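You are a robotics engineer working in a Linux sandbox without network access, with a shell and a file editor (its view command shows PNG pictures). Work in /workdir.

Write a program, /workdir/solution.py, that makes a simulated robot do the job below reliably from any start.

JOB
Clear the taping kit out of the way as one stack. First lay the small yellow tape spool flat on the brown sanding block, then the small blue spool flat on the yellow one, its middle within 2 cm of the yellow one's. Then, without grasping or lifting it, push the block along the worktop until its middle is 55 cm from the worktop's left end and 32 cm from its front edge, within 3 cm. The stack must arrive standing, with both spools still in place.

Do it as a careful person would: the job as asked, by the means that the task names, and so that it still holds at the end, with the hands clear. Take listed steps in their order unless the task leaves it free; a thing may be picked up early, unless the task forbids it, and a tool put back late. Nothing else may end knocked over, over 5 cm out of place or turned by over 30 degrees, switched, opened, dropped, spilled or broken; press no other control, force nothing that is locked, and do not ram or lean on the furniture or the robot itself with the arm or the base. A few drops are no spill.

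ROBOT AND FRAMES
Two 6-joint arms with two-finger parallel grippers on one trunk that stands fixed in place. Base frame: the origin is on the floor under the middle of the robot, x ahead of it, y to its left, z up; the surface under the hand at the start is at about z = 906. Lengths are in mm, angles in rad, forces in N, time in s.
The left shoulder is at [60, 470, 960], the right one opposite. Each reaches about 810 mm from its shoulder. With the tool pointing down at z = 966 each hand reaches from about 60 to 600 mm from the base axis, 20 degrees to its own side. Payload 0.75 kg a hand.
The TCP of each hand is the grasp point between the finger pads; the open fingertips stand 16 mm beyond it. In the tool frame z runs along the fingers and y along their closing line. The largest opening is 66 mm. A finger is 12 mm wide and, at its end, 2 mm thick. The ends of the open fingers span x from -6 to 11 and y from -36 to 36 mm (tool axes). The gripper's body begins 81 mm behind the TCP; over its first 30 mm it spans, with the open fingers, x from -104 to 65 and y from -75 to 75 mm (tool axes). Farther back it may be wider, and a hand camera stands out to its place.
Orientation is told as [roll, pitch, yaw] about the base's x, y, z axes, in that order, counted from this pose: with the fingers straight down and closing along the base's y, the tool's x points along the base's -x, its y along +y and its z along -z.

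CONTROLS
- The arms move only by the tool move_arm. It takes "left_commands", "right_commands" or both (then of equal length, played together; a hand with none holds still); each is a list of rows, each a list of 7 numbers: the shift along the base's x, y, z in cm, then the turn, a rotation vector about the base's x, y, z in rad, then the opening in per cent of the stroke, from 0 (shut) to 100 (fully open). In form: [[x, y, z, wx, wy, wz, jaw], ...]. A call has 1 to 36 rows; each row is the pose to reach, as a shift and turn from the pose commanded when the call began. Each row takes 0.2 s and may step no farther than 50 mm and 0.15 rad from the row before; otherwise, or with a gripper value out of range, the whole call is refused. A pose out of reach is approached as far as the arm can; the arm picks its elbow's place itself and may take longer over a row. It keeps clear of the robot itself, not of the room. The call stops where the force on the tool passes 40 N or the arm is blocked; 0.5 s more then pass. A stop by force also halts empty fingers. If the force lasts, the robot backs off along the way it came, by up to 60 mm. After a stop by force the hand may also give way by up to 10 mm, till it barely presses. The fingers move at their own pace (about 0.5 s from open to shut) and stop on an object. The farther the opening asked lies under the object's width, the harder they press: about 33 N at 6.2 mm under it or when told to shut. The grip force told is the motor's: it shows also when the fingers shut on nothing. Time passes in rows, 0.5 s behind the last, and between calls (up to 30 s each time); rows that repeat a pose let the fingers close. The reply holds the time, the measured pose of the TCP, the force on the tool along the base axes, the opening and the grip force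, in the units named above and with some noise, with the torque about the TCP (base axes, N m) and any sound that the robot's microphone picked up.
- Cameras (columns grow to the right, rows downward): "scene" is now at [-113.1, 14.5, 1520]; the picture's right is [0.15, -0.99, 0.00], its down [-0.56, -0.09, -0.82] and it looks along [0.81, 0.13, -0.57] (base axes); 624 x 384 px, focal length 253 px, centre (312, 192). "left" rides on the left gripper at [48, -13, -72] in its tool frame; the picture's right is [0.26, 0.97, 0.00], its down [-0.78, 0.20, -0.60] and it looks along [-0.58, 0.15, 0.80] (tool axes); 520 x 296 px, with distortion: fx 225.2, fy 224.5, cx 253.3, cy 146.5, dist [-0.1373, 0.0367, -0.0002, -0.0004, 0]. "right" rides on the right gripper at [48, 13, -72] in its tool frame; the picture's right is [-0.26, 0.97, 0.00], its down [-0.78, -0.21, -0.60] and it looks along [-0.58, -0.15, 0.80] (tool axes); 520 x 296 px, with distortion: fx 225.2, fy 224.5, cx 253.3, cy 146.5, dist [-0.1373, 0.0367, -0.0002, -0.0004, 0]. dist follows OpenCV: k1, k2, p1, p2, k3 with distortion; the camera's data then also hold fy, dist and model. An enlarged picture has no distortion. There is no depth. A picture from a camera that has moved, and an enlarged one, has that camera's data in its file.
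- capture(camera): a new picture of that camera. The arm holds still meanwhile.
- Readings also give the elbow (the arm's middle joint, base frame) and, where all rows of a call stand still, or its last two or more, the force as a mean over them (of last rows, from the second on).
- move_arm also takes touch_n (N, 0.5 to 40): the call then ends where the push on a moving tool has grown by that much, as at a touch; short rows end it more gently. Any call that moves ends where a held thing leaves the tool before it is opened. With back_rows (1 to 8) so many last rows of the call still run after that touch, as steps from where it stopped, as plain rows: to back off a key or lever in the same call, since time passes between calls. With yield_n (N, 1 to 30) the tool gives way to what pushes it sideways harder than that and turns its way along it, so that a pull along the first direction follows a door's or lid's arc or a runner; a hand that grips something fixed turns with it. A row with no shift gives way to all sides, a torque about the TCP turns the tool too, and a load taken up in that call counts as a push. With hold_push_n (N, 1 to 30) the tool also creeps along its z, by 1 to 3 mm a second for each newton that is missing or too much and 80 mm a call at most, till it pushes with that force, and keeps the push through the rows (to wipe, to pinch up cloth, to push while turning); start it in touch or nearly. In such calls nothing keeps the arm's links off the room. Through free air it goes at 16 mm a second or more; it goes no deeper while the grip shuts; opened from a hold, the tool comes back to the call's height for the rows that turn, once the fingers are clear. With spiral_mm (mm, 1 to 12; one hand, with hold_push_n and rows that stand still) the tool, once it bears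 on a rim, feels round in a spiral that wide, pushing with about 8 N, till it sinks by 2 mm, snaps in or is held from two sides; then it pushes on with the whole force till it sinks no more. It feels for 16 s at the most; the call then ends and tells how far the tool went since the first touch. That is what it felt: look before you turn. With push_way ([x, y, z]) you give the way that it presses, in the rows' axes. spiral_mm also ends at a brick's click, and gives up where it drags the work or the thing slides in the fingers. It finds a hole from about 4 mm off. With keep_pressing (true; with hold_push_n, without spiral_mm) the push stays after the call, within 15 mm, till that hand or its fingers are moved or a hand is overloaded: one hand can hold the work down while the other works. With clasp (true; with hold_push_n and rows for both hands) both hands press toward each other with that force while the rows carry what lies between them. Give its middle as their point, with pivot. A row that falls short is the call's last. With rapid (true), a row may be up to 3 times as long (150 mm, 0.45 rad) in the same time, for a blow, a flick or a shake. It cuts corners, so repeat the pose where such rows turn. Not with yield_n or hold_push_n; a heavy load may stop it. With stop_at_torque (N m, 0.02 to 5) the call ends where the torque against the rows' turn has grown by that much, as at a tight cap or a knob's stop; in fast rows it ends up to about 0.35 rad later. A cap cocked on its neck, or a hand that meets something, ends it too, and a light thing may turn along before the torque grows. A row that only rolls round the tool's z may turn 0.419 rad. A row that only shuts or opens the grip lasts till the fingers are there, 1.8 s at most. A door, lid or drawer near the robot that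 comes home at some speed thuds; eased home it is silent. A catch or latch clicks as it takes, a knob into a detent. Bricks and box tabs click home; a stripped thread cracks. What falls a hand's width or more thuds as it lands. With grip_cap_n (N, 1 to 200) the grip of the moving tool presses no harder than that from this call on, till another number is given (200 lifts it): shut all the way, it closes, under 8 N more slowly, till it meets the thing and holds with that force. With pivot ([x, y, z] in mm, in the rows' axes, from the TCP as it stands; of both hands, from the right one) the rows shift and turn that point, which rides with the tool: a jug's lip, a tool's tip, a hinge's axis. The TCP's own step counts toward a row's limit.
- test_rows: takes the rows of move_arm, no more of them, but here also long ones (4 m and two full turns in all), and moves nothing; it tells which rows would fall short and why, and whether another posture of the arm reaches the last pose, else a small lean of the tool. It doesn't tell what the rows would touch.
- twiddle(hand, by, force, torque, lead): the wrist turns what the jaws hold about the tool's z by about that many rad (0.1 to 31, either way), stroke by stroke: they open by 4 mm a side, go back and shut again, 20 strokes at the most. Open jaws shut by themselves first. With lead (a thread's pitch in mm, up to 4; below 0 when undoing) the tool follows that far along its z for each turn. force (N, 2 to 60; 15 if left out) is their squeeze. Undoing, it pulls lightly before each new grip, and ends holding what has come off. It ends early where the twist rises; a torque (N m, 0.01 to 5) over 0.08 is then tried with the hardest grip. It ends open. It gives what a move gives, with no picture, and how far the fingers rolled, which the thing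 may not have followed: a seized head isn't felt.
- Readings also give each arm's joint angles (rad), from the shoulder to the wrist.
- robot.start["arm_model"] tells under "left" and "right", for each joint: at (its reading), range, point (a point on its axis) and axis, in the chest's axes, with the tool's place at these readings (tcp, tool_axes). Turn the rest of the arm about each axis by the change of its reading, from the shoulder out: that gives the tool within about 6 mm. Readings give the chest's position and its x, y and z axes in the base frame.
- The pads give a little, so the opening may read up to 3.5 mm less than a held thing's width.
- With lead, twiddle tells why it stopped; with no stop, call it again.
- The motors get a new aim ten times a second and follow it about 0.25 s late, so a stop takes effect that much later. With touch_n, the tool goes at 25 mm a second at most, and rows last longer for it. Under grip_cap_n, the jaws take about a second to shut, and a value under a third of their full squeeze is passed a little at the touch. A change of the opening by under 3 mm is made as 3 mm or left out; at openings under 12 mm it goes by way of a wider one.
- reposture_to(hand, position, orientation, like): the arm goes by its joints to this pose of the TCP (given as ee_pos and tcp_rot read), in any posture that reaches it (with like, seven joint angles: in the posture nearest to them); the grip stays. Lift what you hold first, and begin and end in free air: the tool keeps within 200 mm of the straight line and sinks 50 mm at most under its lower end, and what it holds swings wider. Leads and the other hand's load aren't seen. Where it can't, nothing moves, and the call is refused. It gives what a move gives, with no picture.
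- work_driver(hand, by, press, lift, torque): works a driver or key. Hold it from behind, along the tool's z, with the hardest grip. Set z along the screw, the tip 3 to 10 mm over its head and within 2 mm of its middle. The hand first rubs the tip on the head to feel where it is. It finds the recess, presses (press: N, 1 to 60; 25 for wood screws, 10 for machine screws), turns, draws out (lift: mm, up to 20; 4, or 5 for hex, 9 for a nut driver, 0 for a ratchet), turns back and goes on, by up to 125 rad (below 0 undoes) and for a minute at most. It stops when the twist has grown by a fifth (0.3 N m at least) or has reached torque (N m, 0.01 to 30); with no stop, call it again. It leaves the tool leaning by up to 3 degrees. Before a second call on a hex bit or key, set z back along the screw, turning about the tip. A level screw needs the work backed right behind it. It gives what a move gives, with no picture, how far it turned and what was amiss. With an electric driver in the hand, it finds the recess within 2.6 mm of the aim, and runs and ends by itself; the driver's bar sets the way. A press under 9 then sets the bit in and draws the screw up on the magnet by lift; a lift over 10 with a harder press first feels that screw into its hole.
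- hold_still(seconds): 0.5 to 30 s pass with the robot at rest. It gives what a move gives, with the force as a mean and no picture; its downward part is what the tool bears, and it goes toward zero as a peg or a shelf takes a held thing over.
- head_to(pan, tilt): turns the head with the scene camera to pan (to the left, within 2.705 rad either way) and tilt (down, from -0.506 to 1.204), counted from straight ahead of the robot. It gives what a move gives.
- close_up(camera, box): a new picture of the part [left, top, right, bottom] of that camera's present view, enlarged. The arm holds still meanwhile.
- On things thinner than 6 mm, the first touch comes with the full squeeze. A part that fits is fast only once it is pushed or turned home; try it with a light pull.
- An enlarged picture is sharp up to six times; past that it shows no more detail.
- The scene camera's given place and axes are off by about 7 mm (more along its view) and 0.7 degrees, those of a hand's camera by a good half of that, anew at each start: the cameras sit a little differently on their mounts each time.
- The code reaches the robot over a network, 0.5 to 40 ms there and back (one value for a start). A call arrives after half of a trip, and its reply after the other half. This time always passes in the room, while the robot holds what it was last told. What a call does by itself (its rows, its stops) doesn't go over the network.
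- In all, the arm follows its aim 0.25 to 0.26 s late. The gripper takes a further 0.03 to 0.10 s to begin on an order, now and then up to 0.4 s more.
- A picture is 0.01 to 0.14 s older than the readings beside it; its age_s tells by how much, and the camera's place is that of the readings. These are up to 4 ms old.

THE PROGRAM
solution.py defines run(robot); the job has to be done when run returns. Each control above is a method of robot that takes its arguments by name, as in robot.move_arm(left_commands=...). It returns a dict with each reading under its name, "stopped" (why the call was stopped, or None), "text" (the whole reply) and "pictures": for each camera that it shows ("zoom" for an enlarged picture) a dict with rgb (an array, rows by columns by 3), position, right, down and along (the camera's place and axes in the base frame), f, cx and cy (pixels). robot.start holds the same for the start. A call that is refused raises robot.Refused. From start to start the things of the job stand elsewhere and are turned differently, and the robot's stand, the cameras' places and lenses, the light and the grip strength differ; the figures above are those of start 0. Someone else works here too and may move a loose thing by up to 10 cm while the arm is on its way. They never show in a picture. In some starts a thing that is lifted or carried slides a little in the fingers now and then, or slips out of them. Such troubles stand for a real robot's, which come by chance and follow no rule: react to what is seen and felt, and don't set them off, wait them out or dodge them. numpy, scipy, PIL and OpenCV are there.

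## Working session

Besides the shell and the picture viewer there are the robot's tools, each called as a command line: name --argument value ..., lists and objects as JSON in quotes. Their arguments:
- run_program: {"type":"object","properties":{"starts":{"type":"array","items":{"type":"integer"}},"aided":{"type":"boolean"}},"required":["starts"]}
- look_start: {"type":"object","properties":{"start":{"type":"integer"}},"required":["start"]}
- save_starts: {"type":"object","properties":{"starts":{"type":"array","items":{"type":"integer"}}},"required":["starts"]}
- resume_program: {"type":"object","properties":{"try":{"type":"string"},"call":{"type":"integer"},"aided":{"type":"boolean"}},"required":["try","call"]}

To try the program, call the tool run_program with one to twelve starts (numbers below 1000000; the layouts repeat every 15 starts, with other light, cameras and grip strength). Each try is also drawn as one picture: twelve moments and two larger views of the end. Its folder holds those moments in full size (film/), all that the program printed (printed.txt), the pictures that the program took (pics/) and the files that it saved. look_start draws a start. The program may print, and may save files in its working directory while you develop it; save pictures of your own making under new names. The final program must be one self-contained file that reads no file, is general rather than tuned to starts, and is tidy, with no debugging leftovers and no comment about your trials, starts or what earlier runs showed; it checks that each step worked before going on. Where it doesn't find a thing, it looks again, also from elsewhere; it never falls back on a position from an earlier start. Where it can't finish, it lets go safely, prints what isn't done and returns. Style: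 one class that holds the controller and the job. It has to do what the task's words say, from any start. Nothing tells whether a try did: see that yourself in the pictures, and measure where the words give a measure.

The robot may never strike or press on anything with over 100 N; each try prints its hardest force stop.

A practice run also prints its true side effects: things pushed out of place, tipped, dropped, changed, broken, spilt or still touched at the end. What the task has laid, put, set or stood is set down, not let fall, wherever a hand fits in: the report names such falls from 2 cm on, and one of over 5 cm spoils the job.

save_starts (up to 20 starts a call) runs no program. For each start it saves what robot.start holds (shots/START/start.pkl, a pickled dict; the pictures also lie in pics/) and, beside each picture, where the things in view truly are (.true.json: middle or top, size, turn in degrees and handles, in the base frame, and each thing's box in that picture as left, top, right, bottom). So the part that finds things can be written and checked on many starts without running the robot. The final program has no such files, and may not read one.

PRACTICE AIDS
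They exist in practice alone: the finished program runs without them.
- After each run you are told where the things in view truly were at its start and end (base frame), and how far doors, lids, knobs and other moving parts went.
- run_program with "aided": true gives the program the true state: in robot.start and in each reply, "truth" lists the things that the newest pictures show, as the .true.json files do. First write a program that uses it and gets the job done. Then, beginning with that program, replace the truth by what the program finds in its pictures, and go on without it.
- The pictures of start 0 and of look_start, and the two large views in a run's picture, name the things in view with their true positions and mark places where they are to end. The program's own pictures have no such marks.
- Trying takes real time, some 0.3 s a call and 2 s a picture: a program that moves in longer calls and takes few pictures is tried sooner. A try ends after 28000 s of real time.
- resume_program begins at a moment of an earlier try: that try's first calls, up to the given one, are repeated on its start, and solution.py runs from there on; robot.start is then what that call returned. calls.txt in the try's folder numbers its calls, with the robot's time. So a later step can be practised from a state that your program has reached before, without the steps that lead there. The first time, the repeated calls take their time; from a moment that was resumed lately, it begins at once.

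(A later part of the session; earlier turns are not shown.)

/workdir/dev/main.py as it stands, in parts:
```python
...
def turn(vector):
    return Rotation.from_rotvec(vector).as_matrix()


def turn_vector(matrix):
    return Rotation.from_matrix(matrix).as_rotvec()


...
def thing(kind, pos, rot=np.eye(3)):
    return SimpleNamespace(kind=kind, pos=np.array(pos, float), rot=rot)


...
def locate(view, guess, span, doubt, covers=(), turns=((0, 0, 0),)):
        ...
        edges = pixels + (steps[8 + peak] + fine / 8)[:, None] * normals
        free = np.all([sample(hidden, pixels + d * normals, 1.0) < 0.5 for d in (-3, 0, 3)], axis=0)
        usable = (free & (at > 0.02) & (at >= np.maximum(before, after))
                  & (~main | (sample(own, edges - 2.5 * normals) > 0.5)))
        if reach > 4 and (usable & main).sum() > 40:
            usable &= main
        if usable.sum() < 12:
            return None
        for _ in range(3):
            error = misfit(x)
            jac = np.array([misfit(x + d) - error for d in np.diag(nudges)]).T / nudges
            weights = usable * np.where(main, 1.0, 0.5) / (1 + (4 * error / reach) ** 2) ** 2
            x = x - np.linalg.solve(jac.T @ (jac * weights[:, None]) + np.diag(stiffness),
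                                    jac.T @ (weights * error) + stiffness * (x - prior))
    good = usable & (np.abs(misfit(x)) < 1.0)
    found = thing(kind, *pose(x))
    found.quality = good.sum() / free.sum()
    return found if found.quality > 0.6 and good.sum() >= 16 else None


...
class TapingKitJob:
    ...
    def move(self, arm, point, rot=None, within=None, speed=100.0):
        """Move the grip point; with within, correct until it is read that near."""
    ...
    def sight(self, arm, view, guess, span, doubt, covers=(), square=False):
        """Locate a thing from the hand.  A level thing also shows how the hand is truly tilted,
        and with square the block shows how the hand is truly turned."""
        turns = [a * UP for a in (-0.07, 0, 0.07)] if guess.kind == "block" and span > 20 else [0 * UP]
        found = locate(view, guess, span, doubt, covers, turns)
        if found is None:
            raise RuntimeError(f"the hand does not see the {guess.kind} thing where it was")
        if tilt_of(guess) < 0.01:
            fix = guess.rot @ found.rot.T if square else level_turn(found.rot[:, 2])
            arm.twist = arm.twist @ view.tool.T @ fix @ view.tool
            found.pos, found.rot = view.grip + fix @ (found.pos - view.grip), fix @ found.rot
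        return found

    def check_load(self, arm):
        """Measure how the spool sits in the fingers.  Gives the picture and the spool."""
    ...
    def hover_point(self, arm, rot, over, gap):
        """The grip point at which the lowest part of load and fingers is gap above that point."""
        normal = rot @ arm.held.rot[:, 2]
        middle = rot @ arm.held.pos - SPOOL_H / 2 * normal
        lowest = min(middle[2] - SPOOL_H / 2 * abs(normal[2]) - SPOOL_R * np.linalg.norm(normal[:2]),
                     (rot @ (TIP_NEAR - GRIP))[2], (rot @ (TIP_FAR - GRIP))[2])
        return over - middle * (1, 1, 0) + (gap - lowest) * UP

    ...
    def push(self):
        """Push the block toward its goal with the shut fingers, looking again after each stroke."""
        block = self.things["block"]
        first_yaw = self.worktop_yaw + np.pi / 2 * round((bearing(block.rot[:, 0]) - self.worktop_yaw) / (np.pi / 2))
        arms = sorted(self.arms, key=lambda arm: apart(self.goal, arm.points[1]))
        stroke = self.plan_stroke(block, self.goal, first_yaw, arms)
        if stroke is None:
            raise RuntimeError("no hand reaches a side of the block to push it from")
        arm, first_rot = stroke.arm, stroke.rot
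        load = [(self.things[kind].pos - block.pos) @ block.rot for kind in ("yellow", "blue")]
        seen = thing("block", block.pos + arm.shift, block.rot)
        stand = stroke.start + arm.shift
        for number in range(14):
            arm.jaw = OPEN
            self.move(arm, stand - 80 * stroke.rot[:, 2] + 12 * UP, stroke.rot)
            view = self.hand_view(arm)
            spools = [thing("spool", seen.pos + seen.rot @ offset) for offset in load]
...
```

View /workdir/runs/006_start2/film.png

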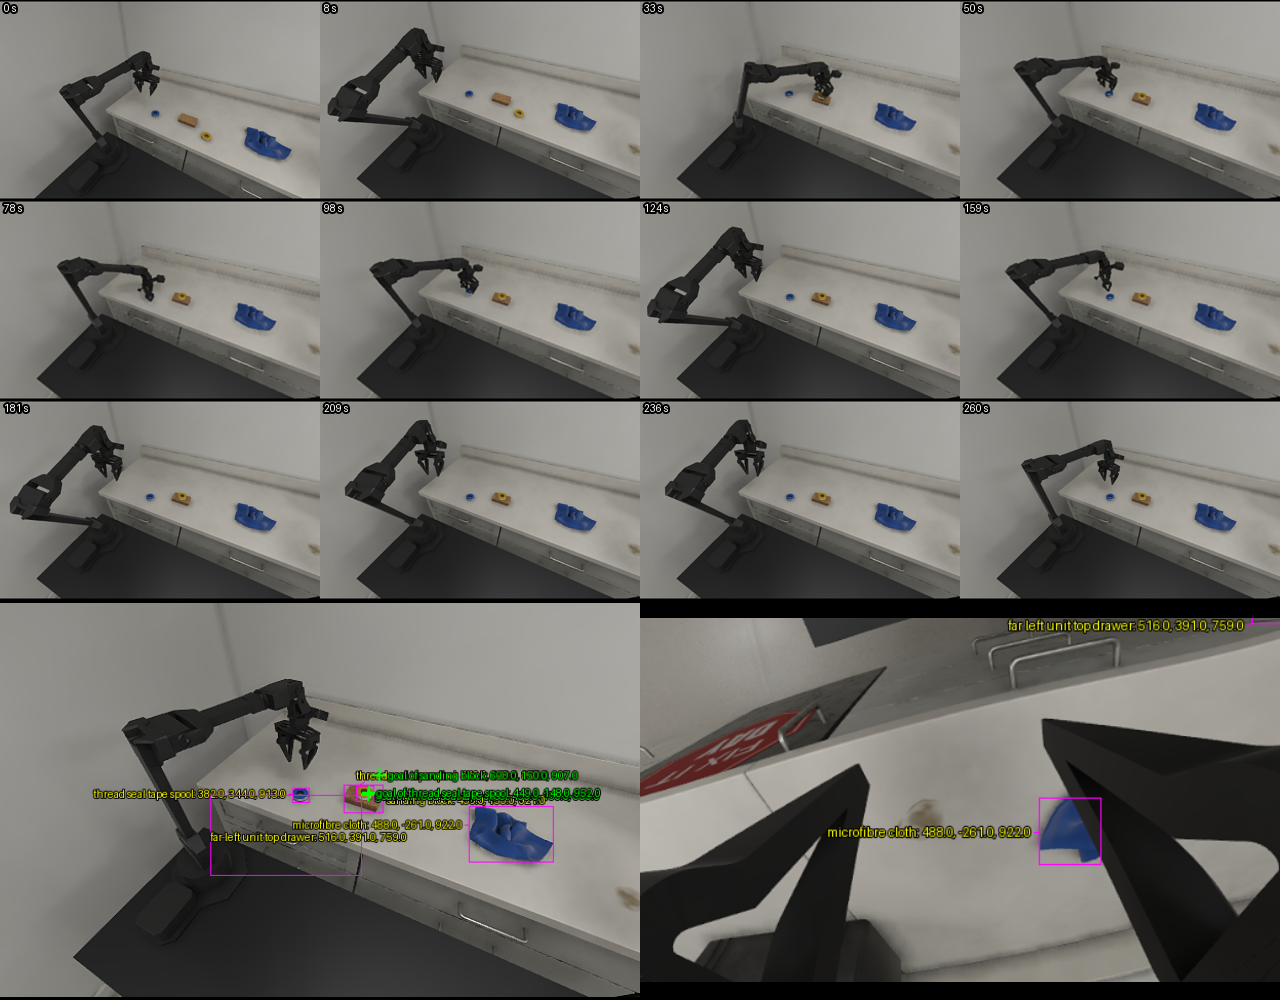

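```bash
cd /workdir && sed -n 150,290p runs/006_start2/printed.txt | grep -v truth | cut -c1-200
```

```text
     glide 99 left to [380.9 343.8 927.8] len 46 err [ 0.7 -0.3  0.9] rot 0.4 F 7 open 52.5
     glide 100 left to [380.9 343.8 912.8] len 16 err [ 0.5 -0.1  1.8] rot 0.5 F 13 open 52.5
> let_go call 100 t 115.7 left
     glide 102 left to [377.8 342.7 939.5] len 25 err [ 0.9  3.5 -2. ] rot 0.5 F 10 open 66.0
     glide 103 left to [ 374.3  351.9 1003. ] len 66 err [ 0.6 -0.2 -0.9] rot 0.1 F 9 open 66.0
> look call 103 t 120.2
     glide 104 left to [ 230.  470. 1120.] len 221 err [ 0.  -0.6  3.8] rot 0.6 F 9 open 66.0
   locate blue pic106 span 36: [389.4 360.  919.8] d [ 11.6   6.5 -11.2] tilt [0.6 0.1] yaw 27.8 q 1.00
   locate yellow pic107 span 36: [458.4 163.2 949.1] d [-17.5  -3.9  18.1] tilt [ 0.9 -0.2] yaw 115.8 q 1.00
   locate block pic108 span 22: [456.5 164.6 935.8] d [9.3 1.1 4.8] tilt [0.1 0.1] yaw 90.1 q 1.00
   things {'blue': [388.8, 359.6, 920.5], 'yellow': [457.0, 162.9, 950.5], 'block': [456.4, 164.6, 936.0]} to go [148.8   8.1]
> take call 108 t 124.0 left blue yaw -19 pitch 0.15
     glide 109 left to [ 365.6  347.5 1021.1] len 209 err [-0.6  1.8 -3.2] rot 0.9 F 13 open 66.0
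   locate blue pic110 span 42: [381.9 340.8 921.2] d [ 1.4 -1.6 -1.3] tilt [1.1 0.2] yaw 27.8 q 0.96
     glide 111 left to [376.9 343.5 964.2] len 55 err [-0.1 -1.2 -0.1] rot 0.2 F 7 open 66.0
   locate blue pic112 span 14: [382.2 341.6 921.8] d [-1.6  0.4  0.3] tilt [-0.5 -0. ] yaw 27.8 q 0.98
     glide 113 left to [378.5 342.7 939.5] len 25 err [0.3 0.4 0.7] rot 0.3 F 7 open 66.0
   locate blue pic114 span 8: [381.3 341.8 921.5] d [-0.4  0.2 -0.2] tilt [-0.4 -0. ] yaw 27.8 q 0.98
     glide 115 left to [381.2 341.8 916.2] len 24 err [-0.3 -0.4 -0.7] rot 0.3 F 7 open 66.0
   locate blue pic116 span 6: [381.1 341.9 921.4] d [-0.1  0.1 -0.1] tilt [-0.2 -0.1] yaw 27.8 q 0.98
> lay_on call 117 t 134.3 left yellow yaw -38 pitch 0.15
     glide 118 left to [381.  341.6 965.1] len 51 err [ 0.2 -1.   0.9] rot 0.4 F 10 open 52.8
   locate blue pic119 span 8: [381.2 340.6 973.4] d [0.1 0.1 1.6] tilt [-0.8  0.2] yaw 27.9 q 0.96
     glide 120 left to [366.  209.4 963.7] len 132 err [-0.4  0.8 -0. ] rot 0.2 F 14 open 52.8
   locate blue pic121 span 8: [365.4 210.3 971.3] d [-0.   0.   0.1] tilt [-0.4  0.3] yaw 8.8 q 0.99
   locate yellow pic121 span 36: [448.9 145.8 952.1] d [-0.4  0.6  0.7] tilt [ 0.  -0.1] yaw 115.8 q 0.87
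     glide 122 left to [365.6 210.1 972.1] len 8 err [ 0.6 -0.2  0. ] rot 0.2 F 13 open 52.8
     glide 123 left to [448.7 145.8 970.1] len 104 err [ 0.   1.1 -0.9] rot 0.2 F 20 open 52.8
   locate blue pic124 span 8: [448.3 147.  977. ] d [-0.  0.  0.] tilt [ 0.3 -0.4] yaw 8.8 q 0.98
   locate yellow pic124 span 10: [446.4 144.2 951.4] d [-2.5 -1.6 -0.7] tilt [-0.  0.] yaw 115.8 q 0.83
     glide 125 left to [446.2 144.2 956.4] len 13 err [-0.  -1.2  2.6] rot 0.3 F 18 open 52.8
   locate blue pic126 span 8: [445.8 142.8 966.9] d [ 0.1 -0.1 -0.1] tilt [0.4 0. ] yaw 8.9 q 0.98
   locate yellow pic126 span 6: None
Trouble: the hand does not see the yellow thing where it was
> put_aside call 126 t 145.0 left
> lay_down call 126 t 145.0 left worktop yaw -53 pitch 0.13
     glide 127 left to [446.2 143.  972.4] len 13 err [-0.5 -0.6 -2.4] rot 0.2 F 8 open 52.8
   locate blue pic128 span 8: [445.6 142.1 977.4] d [ 0.2 -0.1 -0.3] tilt [0.7 0.1] yaw 8.8 q 0.98
     glide 129 left to [381.6 343.1 973.2] len 211 err [-0.   0.6  0.7] rot 0.3 F 14 open 52.5
   locate blue pic130 span 8: [381.8 343.2 980.8] d [ 0.2 -0.1 -0.5] tilt [ 1.2 -0.5] yaw -6.4 q 1.00
     glide 131 left to [381.4 343.3 927.8] len 46 err [ 0.5  1.3 -0.5] rot 0.4 F 6 open 52.5
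     glide 132 left to [381.4 343.3 912.8] len 15 err [ 0.1 -1.   1.9] rot 0.3 F 12 open 52.5
> let_go call 132 t 153.9 left
     glide 134 left to [378.2 341.8 939.9] len 25 err [ 2.7  2.2 -1.3] rot 0.6 F 10 open 66.0
     glide 135 left to [ 376.3  350.  1002.7] len 65 err [-0.7  0.1  0.2] rot 0.5 F 10 open 66.0
> look call 135 t 158.5
     glide 136 left to [ 230.  470. 1120.] len 222 err [-0.9 -0.4  3.2] rot 0.8 F 9 open 66.0
   locate blue pic138 span 36: [389.  359.9 919.7] d [ 11.3   6.4 -11.3] tilt [0.6 0.2] yaw 27.8 q 1.00
   locate yellow pic139 span 36: [458.1 162.8 949.6] d [-17.8  -4.3  18.6] tilt [ 0.9 -0.2] yaw 115.8 q 1.00
   locate block pic140 span 22: [456.5 164.5 935.9] d [8.4 1.  4.9] tilt [0.1 0. ] yaw 90.1 q 1.00
   things {'blue': [388.3, 359.5, 920.5], 'yellow': [457.1, 162.6, 950.5], 'block': [456.4, 164.5, 936.0]} to go [148.8   8.2]
> take call 140 t 162.2 left blue yaw -19 pitch 0.15
     glide 141 left to [ 365.4  347.3 1020.7] len 210 err [ 1.1  0.8 -3.2] rot 0.9 F 13 open 66.0
   locate blue pic142 span 42: [381.1 340.3 921.1] d [ 0.8 -2.  -1.1] tilt [1.3 0.4] yaw 27.8 q 0.98
     glide 143 left to [376.3 343.3 964.1] len 55 err [-1.1 -0.3  0.3] rot 0.3 F 7 open 66.0
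   locate blue pic144 span 14: [381.  341.4 921.6] d [-2.2  0.4  0.2] tilt [-0.3 -0. ] yaw 27.8 q 0.98
     glide 145 left to [377.5 342.5 939.2] len 25 err [ 0.6 -0.5 -0.2] rot 0.6 F 6 open 66.0
   locate blue pic146 span 8: [379.2 340.9 923.1] d [-1.6 -0.5  1.6] tilt [ 0.4 -0.1] yaw 27.8 q 0.94
     glide 147 left to [379.3 340.9 917.9] len 21 err [ 0.1 -0.3  1.5] rot 0.5 F 8 open 66.0
   locate blue pic148 span 6: [374.2 339.9 926.2] d [-5.1 -1.   3. ] tilt [1. 0.] yaw 27.8 q 0.76
     glide 149 left to [374.1 339.9 920.8] len 6 err [ 2.3 -1.9  5.9] rot 0.4 F 10 open 66.0
     glide 150 left to [374.1 339.9 920.8] len 7 err [0.7 0.2 4.7] rot 0.3 F 14 open 66.0
     glide 151 left to [374.1 339.9 920.8] len 5 err [ 1.6 -1.6  4.7] rot 0.2 F 6 open 66.0
     glide 152 left to [374.1 339.9 920.8] len 5 err [ 1.  -0.8  3.7] rot 0.5 F 7 open 66.0
   locate blue pic153 span 6: None
Trouble: the hand does not see the blue thing where it was
> look call 153 t 175.9
     glide 154 left to [ 366.2  339.7 1002.7] len 79 err [ 2.3 -0.1  5.9] rot 0.3 F 10 open 66.0
     glide 155 left to [ 230.  470. 1120.] len 220 err [ 2.7 -1.3  6.7] rot 0.5 F 9 open 66.0
   locate blue pic157 span 36: [389.1 359.9 919.7] d [ 11.3   6.4 -11.3] tilt [0.5 0.2] yaw 27.8 q 1.00
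   locate yellow pic158 span 36: [458.2 162.9 949.5] d [-17.7  -4.3  18.5] tilt [ 0.9 -0.2] yaw 115.8 q 1.00
   locate block pic159 span 22: [456.4 164.5 936. ] d [8.3 1.  5. ] tilt [0.1 0. ] yaw 90.1 q 1.00
   things {'blue': [388.3, 359.5, 920.5], 'yellow': [457.1, 162.6, 950.5], 'block': [456.4, 164.5, 936.0]} to go [148.8   8.1]
> take call 159 t 181.4 left blue yaw -19 pitch 0.15
     glide 160 left to [ 365.4  347.4 1020.7] len 209 err [ 2.6 -1.   1.6] rot 0.6 F 14 open 66.0
   locate blue pic161 span 42: [361.7 332.4 942. ] d [-18.5 -10.   19.9] tilt [12.5  1.7] yaw 28.2 q 0.69
     glide 162 left to [372.5 337.2 985. ] len 39 err [16.6 -3.9 20.2] rot 0.3 F 15 open 66.0
     glide 163 left to [372.5 337.2 985. ] len 26 err [14.5 -5.1 20.1] rot 0.2 F 17 open 66.0
     glide 164 left to [372.5 337.2 985. ] len 25 err [16.5 -3.9 19.7] rot 0.1 F 16 open 66.0
     glide 165 left to [372.5 337.2 985. ] len 26 err [15.2 -3.9 20.5] rot 0.3 F 17 open 66.0
   locate blue pic166 span 14: None
Trouble: the hand does not see the blue thing where it was
> look call 166 t 191.6
     glide 167 left to [ 230.  470. 1120.] len 238 err [18.8  0.6 19.5] rot 1.1 F 10 open 66.0
   locate blue pic169 span 36: [389.3 360.  919.5] d [ 11.5   6.5 -11.5] tilt [0.6 0.1] yaw 27.8 q 1.00
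   locate yellow pic170 span 36: [457.8 162.8 949.8] d [-17.9  -4.5  18.8] tilt [ 0.9 -0.1] yaw 115.8 q 1.00
   locate block pic171 span 22: [456.7 164.6 935.7] d [8.6 1.1 4.7] tilt [0.1 0. ] yaw 90.2 q 1.00
   things {'blue': [388.3, 359.5, 920.5], 'yellow': [457.2, 162.7, 950.5], 'block': [456.4, 164.5, 936.0]} to go [148.8   8.1]
> take call 171 t 194.9 left blue yaw -19 pitch 0.15
     glide 172 left to [ 365.4  347.4 1020.7] len 207 err [15.9 -4.1 17.5] rot 1.0 F 15 open 66.0
   locate blue pic173 span 42: None
Trouble: the hand does not see the blue thing where it was
> look call 173 t 198.6
     glide 174 left to [ 230.  470. 1120.] len 214 err [18.2  1.6 18. ] rot 0.5 F 11 open 66.0
   locate blue pic176 span 36: [389.2 360.  919.5] d [ 11.5   6.5 -11.5] tilt [0.5 0.2] yaw 27.8 q 1.00
   locate yellow pic177 span 36: [457.9 162.8 949.8] d [-17.8  -4.5  18.8] tilt [ 0.9 -0.1] yaw 115.8 q 0.99
   locate block pic178 span 22: [456.5 164.5 935.8] d [8.5 1.  4.8] tilt [0.1 0.1] yaw 90.1 q 1.00
   things {'blue': [388.3, 359.5, 920.5], 'yellow': [457.2, 162.7, 950.5], 'block': [456.4, 164.5, 936.0]} to go [148.8   8.1]
> take call 178 t 201.8 left blue yaw -19 pitch 0.15
     glide 179 left to [ 365.4  347.3 1020.7] len 207 err [15.7 -5.2 19.8] rot 0.6 F 13 open 66.0
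   locate blue pic180 span 42: None
Trouble: the hand does not see the blue thing where it was
> look call 180 t 205.5
     glide 181 left to [ 230.  470. 1120.] len 213 err [19.4 -0.6 17.4] rot 0.7 F 10 open 66.0
   locate blue pic183 span 36: [389.  359.8 919.8] d [ 11.2   6.3 -11.2] tilt [0.6 0.2] yaw 27.8 q 1.00
   locate yellow pic184 span 36: [457.7 162.8 950. ] d [-18.1  -4.6  19. ] tilt [ 0.9 -0.1] yaw 115.8 q 1.00
   locate block pic185 span 22: [456.5 164.6 935.9] d [8.4 1.  4.9] tilt [0.1 0.1] yaw 90.1 q 1.00
   things {'blue': [388.4, 359.5, 920.5], 'yellow': [457.2, 162.7, 950.5], 'block': [456.4, 164.5, 936.0]} to go [148.8   8.1]
> take call 185 t 208.7 left blue yaw -19 pitch 0.15
     glide 186 left to [ 365.4  347.4 1020.7] len 205 err [17.2 -2.3 19. ] rot 0.6 F 15 open 66.0
   locate blue pic187 span 42: None
Trouble: the hand does not see the blue thing where it was
> look call 187 t 212.4
     glide 188 left to [ 230.  470. 1120.] len 213 err [16.3 -0.4 18.3] rot 0.6 F 12 open 66.0
   locate blue pic190 span 36: [389.2 360.  919.5] d [ 11.5   6.5 -11.5] tilt [0.6 0.1] yaw 27.8 q 1.00
   locate yellow pic191 span 36: [458.4 162.9 949.3] d [-17.4  -4.4  18.3] tilt [ 0.8 -0.1] yaw 115.8 q 1.00
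   locate block pic192 span 22: [456.8 164.6 935.6] d [8.8 1.3 4.6] tilt [0.1 0.1] yaw 90.1 q 1.00
   things {'blue': [388.4, 359.5, 920.5], 'yellow': [457.2, 162.7, 950.5], 'block': [456.4, 164.5, 936.0]} to go [148.8   8.2]
> take call 192 t 215.6 left blue yaw -19 pitch 0.15
     glide 193 left to [ 365.4  347.4 1020.7] len 207 err [17.3 -4.3 19.3] rot 0.4 F 15 open 66.0
   locate blue pic194 span 42: None
Trouble: the hand does not see the blue thing where it was
> look call 194 t 219.3
     glide 195 left to [ 230.  470. 1120.] len 214 err [17.8  0.5 18.2] rot 0.4 F 12 open 66.0
   locate blue pic197 span 36: [389.2 360.  919.5] d [ 11.5   6.5 -11.5] tilt [0.5 0.2] yaw 27.8 q 1.00
   locate yellow pic198 span 36: [458.3 162.9 949.4] d [-17.4  -4.4  18.4] tilt [ 0.8 -0.1] yaw 115.8 q 0.99
   locate block pic199 span 22: [456.5 164.5 935.9] d [8.4 1.  4.9] tilt [0.1 0. ] yaw 90.2 q 1.00
```

```bash
cd /workdir && python - <<'E'
s=open('dev/main.py').read()
s=s.replace("""            arm.twist = arm.twist @ view.tool.T @ fix @ view.tool
""","""            arm.twist = turn(turn_vector(arm.twist @ view.tool.T @ fix @ view.tool))
""")
s=s.replace("""        for _ in range(3):
            self.move(arm, self.hover_point(arm, rot, seen.pos, -2), rot, speed=20)
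            view, spool = self.check_load(arm)
            seen = self.sight(arm, view, seen, 6, (1.5, 0.003, 0.02), [spool])
""","""        block = self.things["block"]
        below = seen if base is block else thing("block", seen.pos + block.pos - base.pos, block.rot)
        for _ in range(3):
            self.move(arm, self.hover_point(arm, rot, seen.pos, -2), rot, speed=20)
            view, spool = self.check_load(arm)
            self.sight(arm, view, below, 8, (3, 0.003, 0.05), [spool] if base is block else [spool, seen])
""")
open('dev/main.py','w').write(s)
E
cat dev/main.py dev/tail.py > solution.py
```

```text
(no output)
```

run_program --starts '[2]' --aided true

```text
start 2: the program ran to its end; ended at 332 s after 359 calls; force stops 0; side effects: none; picture: runs/007_start2/film.png
truly, at the start (base frame, mm): thread seal tape spool middle [383.0, 19.0, 913.0], turned -144.0 degrees; sanding block middle [450.0, 150.0, 921.0], turned -90.0 degrees; thread seal tape spool middle [406.0, 365.0, 913.0], turned -14.0 degrees; microfibre cloth middle [488.0, -261.0, 922.0], its own corners [[532.0, -189.0, 909.0], [570.0, -284.0, 913.0], [506.0, -381.0, 922.0], [478.0, -215.0, 931.0]], 43% lying open; far left unit top drawer middle [516.0, 391.0, 759.0], slid to 0.0 (shut 0.0, open 420.0)
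truly, at the end (base frame, mm): thread seal tape spool middle [591.0, 155.0, 943.0], turned -121.0 degrees; sanding block middle [595.0, 158.0, 921.0], turned -87.0 degrees; thread seal tape spool middle [592.0, 154.0, 958.0], turned -31.0 degrees; microfibre cloth middle [488.0, -261.0, 922.0], its own corners [[532.0, -189.0, 909.0], [570.0, -284.0, 913.0], [506.0, -381.0, 922.0], [478.0, -215.0, 931.0]], 43% lying open
truly, parts that move: far left unit top drawer slides from 0 (shut) to 420 (open) mm: 0 at the start, 0 to 0 on the way, 0 at the end; inner left unit top drawer slides from 0 (shut) to 420 (open) mm: 0 at the start, 0 to 0 on the way, 0 at the end; far left unit second drawer slides from 0 (shut) to 420 (open) mm: 0 at the start, 0 to 0 on the way, 0 at the end; tool box left catch turns from 0 (shut) to 100 (open) degrees: 0 at the start, 0 to 0 on the way, 0 at the end
read', [521.0, 152.0, 958.0], 0, '')]
     glide 338 left to [482.9 150.2 922.8] len 52 err [-2.  -0.1 -3. ] rot 0.1 F 16 open 0.0
     glide 339 left to [455.6 152.9 948.4] len 38 err [ 2.2 -0.5 -0.6] rot 0.2 F 18 open 0.0
     glide 340 left to [ 442.   158.9 1003. ] len 58 err [-0.1 -0.3  0.6] rot 0.2 F 10 open 66.0
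   locate block pic341 span 24: [519.3 151.1 938.3] d [-1.8 -0.4  0.4] tilt [-0.1  0. ] yaw 93.0 q 1.00
     glide 342 left to [454.2 151.9 944.4] len 61 err [-0.2  2.1  0.3] rot 0.2 F 6 open 10.8
     glide 343 left to [467.  149.2 923.1] len 26 err [ 0.6 -1.4  0.6] rot 0.2 F 15 open 0.0
      truth 344 [('thread', [556.0, 154.0, 943.0], 0, ''), ('sandin', [560.0, 156.0, 921.0], 0, -87.0), ('thread', [557.0, 153.0, 958.0], 0, '')]
     glide 344 left to [518.9 152.5 923.1] len 52 err [-1.7 -0.5 -0.4] rot 0.5 F 18 open 0.0
     glide 345 left to [491.6 155.1 948.6] len 37 err [1.4 0.4 0.8] rot 0.4 F 20 open 0.0
     glide 346 left to [ 478.   161.1 1003.3] len 56 err [-1.1 -1.6 -1.5] rot 0.3 F 9 open 65.8
   locate block pic347 span 24: [556.4 153.  938.6] d [-0.9 -0.5  0.4] tilt [-0. -0.] yaw 93.4 q 1.00
     glide 348 left to [491.2 154.4 944.8] len 59 err [0.4 1.8 0.8] rot 0.2 F 5 open 12.0
     glide 349 left to [504.  151.8 923.5] len 26 err [ 0.8 -0.2 -0.2] rot 0.5 F 16 open 0.0
      truth 350 [('thread', [591.0, 155.0, 943.0], 0, ''), ('sandin', [595.0, 158.0, 921.0], 0, -87.0), ('thread', [592.0, 154.0, 958.0], 0, '')]
     glide 350 left to [554.4 154.5 923.5] len 50 err [-1.4 -0.1  0.3] rot 0.3 F 20 open 0.0
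     glide 351 left to [527.  156.9 949. ] len 36 err [ 0.2 -1.  -0.5] rot 0.5 F 19 open 0.0
     glide 352 left to [ 513.4  162.8 1003.7] len 57 err [ 0.1 -1.1 -0.2] rot 0.4 F 10 open 66.0
   locate block pic353 span 24: [591.5 154.9 939. ] d [-1.1  0.   0.5] tilt [-0.1 -0. ] yaw 92.8 q 1.00
> look call 353 t 324.8
     glide 354 left to [ 230.  470. 1120.] len 435 err [-0.   0.3  5.7] rot 0.7 F 10 open 66.0
   locate blue pic357 span 36: [603.9 170.2 962.9] d [-41.7  -7.1  31.9] tilt [ 0.3 -0.2] yaw 17.9 q 1.00
   locate yellow pic358 span 22: [599.2 170.5 949.8] d [-1.9  0.8 -0.7] tilt [-0. -0.] yaw -0.0 q 0.98
   locate block pic359 span 22: [602.1 173.2 935.6] d [13.4  1.3  4.6] tilt [ 0.2 -0.1] yaw 92.8 q 1.00
   things {'blue': [601.1, 169.7, 965.0], 'yellow': [598.2, 170.3, 950.5], 'block': [601.6, 173.2, 936.0]} to go [ 3.2 -0.4]
Done: the stack stands 550 mm from the left end and 317 mm from the front edge.
cpu 15 s
```

```bash
cd /workdir && grep -n -E "^>|Trouble|STOP|things|Done" runs/007_start2/printed.txt | cut -c1-200; sed -n 36,110p runs/007_start2/printed.txt | cut -c1-200
```

```text
1:> survey call 0 t 0.0
8:> look call 8 t 7.1
12:   things {'blue': [412.2, 380.5, 920.5], 'yellow': [390.8, 32.3, 920.5], 'block': [456.3, 164.3, 936.0]} to go [148.5   8.5]
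13:> take call 12 t 7.1 left yellow yaw -53 pitch 0.15
24:> lay_on call 21 t 20.9 left block yaw -38 pitch 0.15
46:> let_go call 32 t 33.5 left
50:> look call 35 t 37.8
55:   things {'blue': [412.2, 380.5, 920.5], 'yellow': [456.3, 163.9, 950.5], 'block': [457.7, 165.9, 936.0]} to go [147.1   6.9]
56:> take call 40 t 42.9 left blue yaw -14 pitch 0.15
66:> lay_on call 49 t 53.3 left yellow yaw -38 pitch 0.15
85:> let_go call 58 t 64.4 left
88:> look call 61 t 68.2
104:Trouble: not to be seen: yellow
105:> look call 95 t 94.3
122:Trouble: not to be seen: yellow
123:> look call 131 t 122.8
140:Trouble: not to be seen: yellow
141:> look call 167 t 151.3
158:Trouble: not to be seen: yellow
159:> look call 203 t 179.9
176:Trouble: not to be seen: yellow
177:> look call 239 t 208.5
194:Trouble: not to be seen: yellow
195:> look call 275 t 237.4
212:Trouble: not to be seen: yellow
213:> look call 311 t 266.0
222:   things {'blue': [457.6, 163.0, 965.0], 'block': [457.7, 165.8, 936.0], 'yellow': [452.8, 163.2, 950.5]} to go [147.1   7. ]
223:> push call 327 t 278.8
255:> look call 353 t 324.8
260:   things {'blue': [601.1, 169.7, 965.0], 'yellow': [598.2, 170.3, 950.5], 'block': [601.6, 173.2, 936.0]} to go [ 3.2 -0.4]
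261:Done: the stack stands 550 mm from the left end and 317 mm from the front edge.
   locate yellow pic28 span 8: [449.3 149.1 961.9] d [-0. -0.  0.] tilt [ 0.5 -0.6] yaw 105.0 q 0.98
   locate block pic28 span 10: [446.9 145.4 936.6] d [-1.6 -3.2 -0.1] tilt [-0.  -0.1] yaw 91.5 q 0.95
      truth 29 [('thread', [448.0, 149.0, 953.0], 0, ''), ('sandin', [450.0, 150.0, 921.0], 0, -90.0), ('thread', [406.0, 365.0, 913.0], 0, '')]
     glide 29 left to [446.  146.  954.9] len 5 err [-0.7 -0.5 -0.6] rot 0.1 F 22 open 53.0
   locate yellow pic30 span 8: [445.6 145.  961.7] d [0. 0. 0.] tilt [ 0.1 -0. ] yaw 105.4 q 0.98
   locate block pic30 span 10: [446.3 145.7 936.8] d [-0.6  0.3  0.2] tilt [ 0.  -0.1] yaw 91.5 q 0.97
      truth 31 [('thread', [448.0, 148.0, 944.0], 0, ''), ('sandin', [450.0, 150.0, 921.0], 0, -90.0), ('thread', [406.0, 365.0, 913.0], 0, '')]
     glide 31 left to [445.4 146.2 942.1] len 12 err [-0.7 -1.3  2.7] rot 0.4 F 9 open 53.0
   locate yellow pic32 span 8: [444.9 144.3 952.4] d [ 0.1  0.  -0. ] tilt [0.1 0.4] yaw 105.5 q 0.97
   locate block pic32 span 8: [446.3 145.8 937. ] d [0.  0.1 0.2] tilt [ 0. -0.] yaw 91.7 q 0.99
> let_go call 32 t 33.5 left
      truth 33 [('thread', [449.0, 150.0, 943.0], 0, ''), ('sandin', [451.0, 152.0, 921.0], 0, -90.0), ('thread', [406.0, 365.0, 913.0], 0, '')]
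     glide 34 left to [443.  146.1 969.2] len 25 err [ 0.5  0.2 -2.3] rot 0.2 F 9 open 66.0
     glide 35 left to [ 440.2  148.9 1001.8] len 35 err [0.1 0.3 0.7] rot 0.1 F 9 open 66.0
> look call 35 t 37.8
     glide 36 left to [ 230.  470. 1120.] len 401 err [-1.4 -1.2  3.9] rot 0.5 F 10 open 66.0
   locate blue pic38 span 36: [413.  381.  919.6] d [ 13.7   7.9 -11.4] tilt [0.6 0.1] yaw 173.0 q 1.00
   locate yellow pic39 span 36: [456.4 163.9 950.5] d [-18.4  -3.5  19.5] tilt [ 1.1 -0.2] yaw 115.7 q 0.99
   locate block pic40 span 22: [458.  166.  935.7] d [8.5 1.2 4.7] tilt [0.1 0. ] yaw 90.2 q 1.00
   things {'blue': [412.2, 380.5, 920.5], 'yellow': [456.3, 163.9, 950.5], 'block': [457.7, 165.9, 936.0]} to go [147.1   6.9]
> take call 40 t 42.9 left blue yaw -14 pitch 0.15
     glide 41 left to [ 389.2  368.8 1019.8] len 216 err [ 1.   0.5 -2.8] rot 0.8 F 12 open 66.0
   locate blue pic42 span 42: [405.9 361.8 921.1] d [ 1.5 -3.  -0.2] tilt [1.3 0.3] yaw 173.0 q 0.97
     glide 43 left to [401.  364.2 964.2] len 54 err [-0.7  0.7  0.1] rot 0.4 F 7 open 66.0
   locate blue pic44 span 14: [406.5 362.7 921.6] d [-1.5  0.3  0.2] tilt [-0.6  0.1] yaw 173.0 q 0.98
     glide 45 left to [402.7 363.5 939.3] len 25 err [ 0.3 -0.4 -0.6] rot 0.3 F 7 open 66.0
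   locate blue pic46 span 8: [405.7 362.7 921.6] d [-0.4  0.   0.1] tilt [-0.4 -0.1] yaw 173.0 q 0.98
     glide 47 left to [405.6 362.7 916.4] len 23 err [-1.1  0.1  0.9] rot 0.1 F 7 open 66.0
   locate blue pic48 span 6: [405.2 363.  921.5] d [-0.3  0.3 -0.1] tilt [-0.3 -0.1] yaw 173.0 q 0.98
      truth 49 [('thread', [449.0, 150.0, 943.0], 0, ''), ('sandin', [451.0, 152.0, 921.0], 0, -90.0), ('thread', [406.0, 365.0, 914.0], 0, '')]
> lay_on call 49 t 53.3 left yellow yaw -38 pitch 0.15
      truth 50 [('thread', [449.0, 150.0, 943.0], 0, ''), ('sandin', [451.0, 152.0, 921.0], 0, -90.0), ('thread', [405.0, 365.0, 965.0], 0, '')]
     glide 50 left to [405.1 363.3 966.8] len 51 err [-0.7 -0.1  1.3] rot 0.5 F 10 open 53.0
   locate blue pic51 span 8: [404.3 363.  974.1] d [-0.2  0.2  1.8] tilt [-0.4  0.3] yaw 172.6 q 0.95
      truth 52 [('thread', [449.0, 150.0, 943.0], 0, ''), ('sandin', [451.0, 152.0, 921.0], 0, -90.0), ('thread', [371.0, 216.0, 962.0], 0, '')]
     glide 52 left to [365.8 210.7 965.2] len 157 err [ 1.8  0.9 -1. ] rot 0.6 F 16 open 53.0
      truth 53 [('thread', [449.0, 150.0, 943.0], 0, ''), ('sandin', [451.0, 152.0, 921.0], 0, -90.0), ('thread', [371.0, 215.0, 962.0], 0, '')]
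   locate blue pic53 span 8: [367.5 211.1 970.6] d [-0.1 -0.   0.1] tilt [ 0.  -0.1] yaw 149.7 q 0.99
   locate yellow pic53 span 36: [448.3 147.  952.4] d [-1.1  0.6  0.8] tilt [ 0.2 -0.3] yaw 115.7 q 0.89
      truth 54 [('thread', [449.0, 150.0, 943.0], 0, ''), ('sandin', [451.0, 152.0, 921.0], 0, -90.0), ('thread', [368.0, 215.0, 973.0], 0, '')]
     glide 54 left to [364.8 211.3 974.3] len 11 err [ 0.  -0.5  0.8] rot 0.4 F 9 open 53.0
      truth 55 [('thread', [449.0, 150.0, 943.0], 0, ''), ('sandin', [451.0, 152.0, 921.0], 0, -90.0), ('thread', [451.0, 152.0, 970.0], 1, '')]
     glide 55 left to [447.9 147.1 972.3] len 105 err [ 0.8  1.  -0.1] rot 0.2 F 21 open 53.0
   locate blue pic56 span 8: [448.5 147.7 978.2] d [ 0.   0.  -0.1] tilt [ 0.5 -0.2] yaw 149.6 q 0.98
   locate yellow pic56 span 10: [446.1 145.  952.1] d [-2.2 -1.9 -0.8] tilt [-0.  0.] yaw 115.7 q 0.84
      truth 57 [('thread', [449.0, 149.0, 943.0], 0, ''), ('sandin', [451.0, 152.0, 921.0], 0, -90.0), ('thread', [449.0, 149.0, 958.0], 0, '')]
     glide 57 left to [445.7 145.2 958.6] len 14 err [ 0.9 -0.6  2.3] rot 0.3 F 20 open 53.0
   locate blue pic58 span 8: [446.4 144.3 967.2] d [0.  0.  0.1] tilt [0.2 0.1] yaw 149.6 q 0.98
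   locate block pic58 span 8: [447.8 146.7 937.3] d [ 0.4 -0.3 -0.3] tilt [-0.  0.] yaw 91.7 q 0.96
> let_go call 58 t 64.4 left
     glide 60 left to [443.9 145.  984.3] len 25 err [-0.5 -0.8 -1.7] rot 0.1 F 8 open 66.0
     glide 61 left to [ 441.4  145.7 1003.4] len 21 err [ 0.6 -0.2  0.8] rot 0.1 F 9 open 66.0
> look call 61 t 68.2
     glide 62 left to [ 230.  470. 1120.] len 405 err [-0.2  0.2  4.4] rot 0.8 F 7 open 66.0
   locate blue pic64 span 36: [458.4 163.3 964.1] d [-33.9  -7.8  33.1] tilt [ 0.6 -0.1] yaw 115.7 q 0.99
   locate yellow pic65 span 22: None
   locate block pic66 span 22: [457.9 165.9 935.8] d [10.6  1.5  4.8] tilt [0.1 0.1] yaw 90.2 q 1.00
   locate yellow pic69 span 22: None
   locate yellow pic72 span 22: None
   locate yellow pic75 span 22: None
   locate yellow pic78 span 22: None
     glide 79 left to [ 400.  490. 1230.] len 201 err [ 1.9  0.5 -6.7] rot 1.3 F 16 open 66.0
     glide 80 right to [ 400. -490. 1230.] len 206 err [ 4.8 -0.  -2.6] rot 1.1 F 12 open 66.0
   locate yellow pic83 span 22: None
   locate yellow pic86 span 22: None
   locate yellow pic89 span 22: None
   locate yellow pic92 span 22: None
   locate yellow pic95 span 22: None
Trouble: not to be seen: yellow
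> look call 95 t 94.3
     glide 96 left to [ 230.  470. 1120.] len 204 err [-3.5 -0.3  1.4] rot 0.6 F 11 open 66.0
     glide 97 right to [ 230. -470. 1120.] len 208 err [-5.7  1.1  0.8] rot 0.5 F 13 open 66.0
   locate blue pic100 span 36: [458.7 163.3 963.9] d [-35.7  -8.7  32.9] tilt [ 0.7 -0.2] yaw 115.8 q 0.99
   locate yellow pic101 span 22: None
   locate block pic102 span 22: [457.8 165.9 935.9] d [10.   0.9  4.9] tilt [0.2 0. ] yaw 90.3 q 1.00
```

View /workdir/runs/007_start2/film.png

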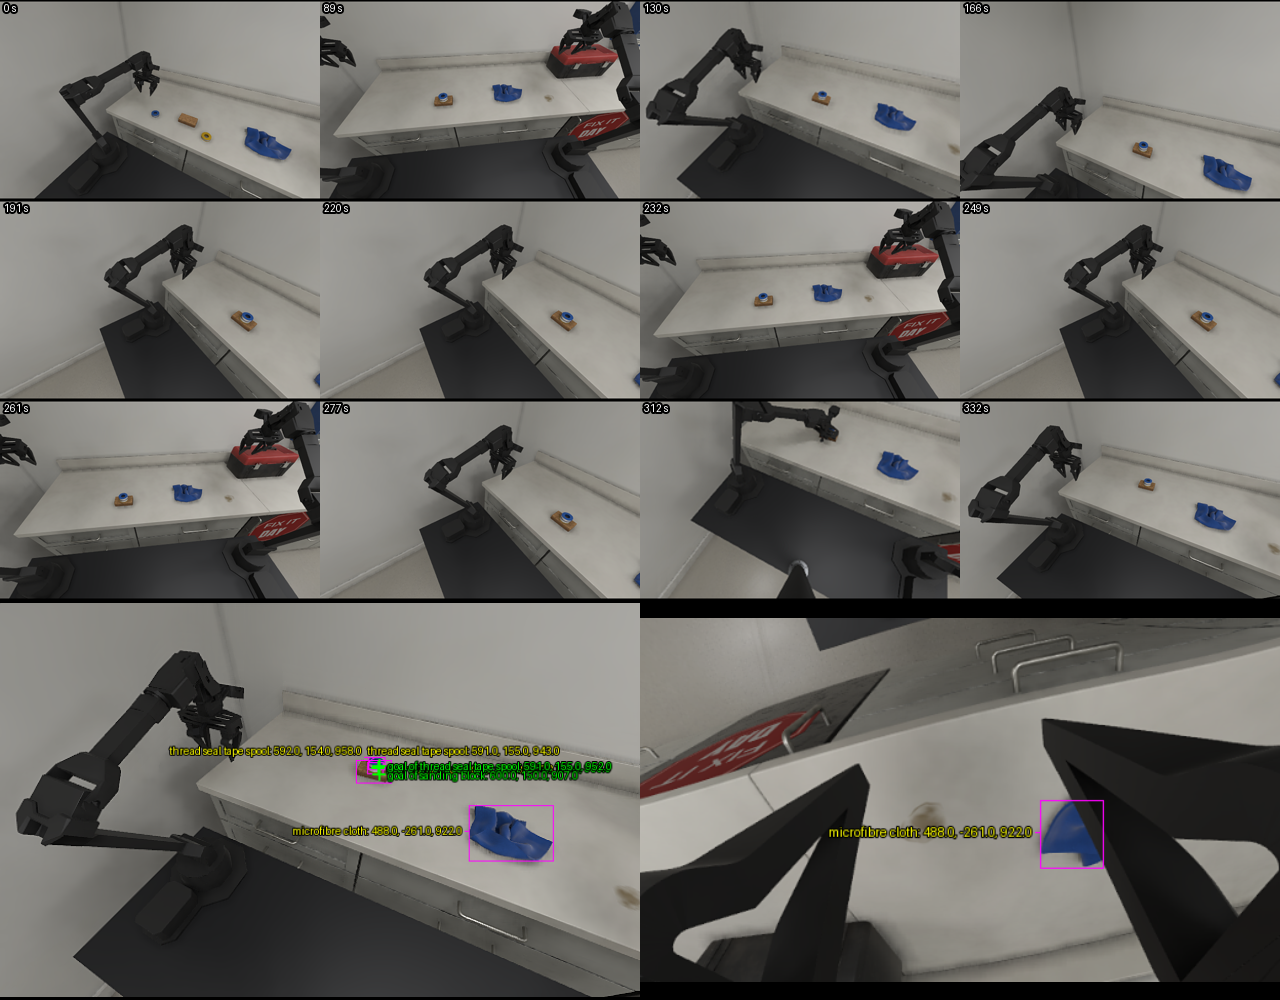

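```bash
cd /workdir && ls runs/007_start2/pics | grep zoom.png | sed -n 8,16p; ls runs/007_start2/pics | grep zoom.png | tail -4; python - <<'E'
import pickle,numpy as np
from PIL import Image
L=pickle.load(open('runs/007_start2/log.pkl','rb'))
P={e[1]:e for e in L if e[0] in('close_up','capture')}
ims=[list(P[n][3]['pictures'].values())[0]['rgb'] for n in (65,69,358,78)]
print([i.shape for i in ims])
W=np.vstack([np.hstack(ims[:2]),np.hstack(ims[2:])]); Image.fromarray(W).save('dev/a.png')
E
```

```text
047_zoom.png
076_zoom.png
077_zoom.png
078_zoom.png
081_zoom.png
084_zoom.png
087_zoom.png
090_zoom.png
096_zoom.png
344_zoom.png
377_zoom.png
378_zoom.png
379_zoom.png
[(384, 624, 3), (384, 624, 3), (384, 624, 3), (384, 624, 3)]
```

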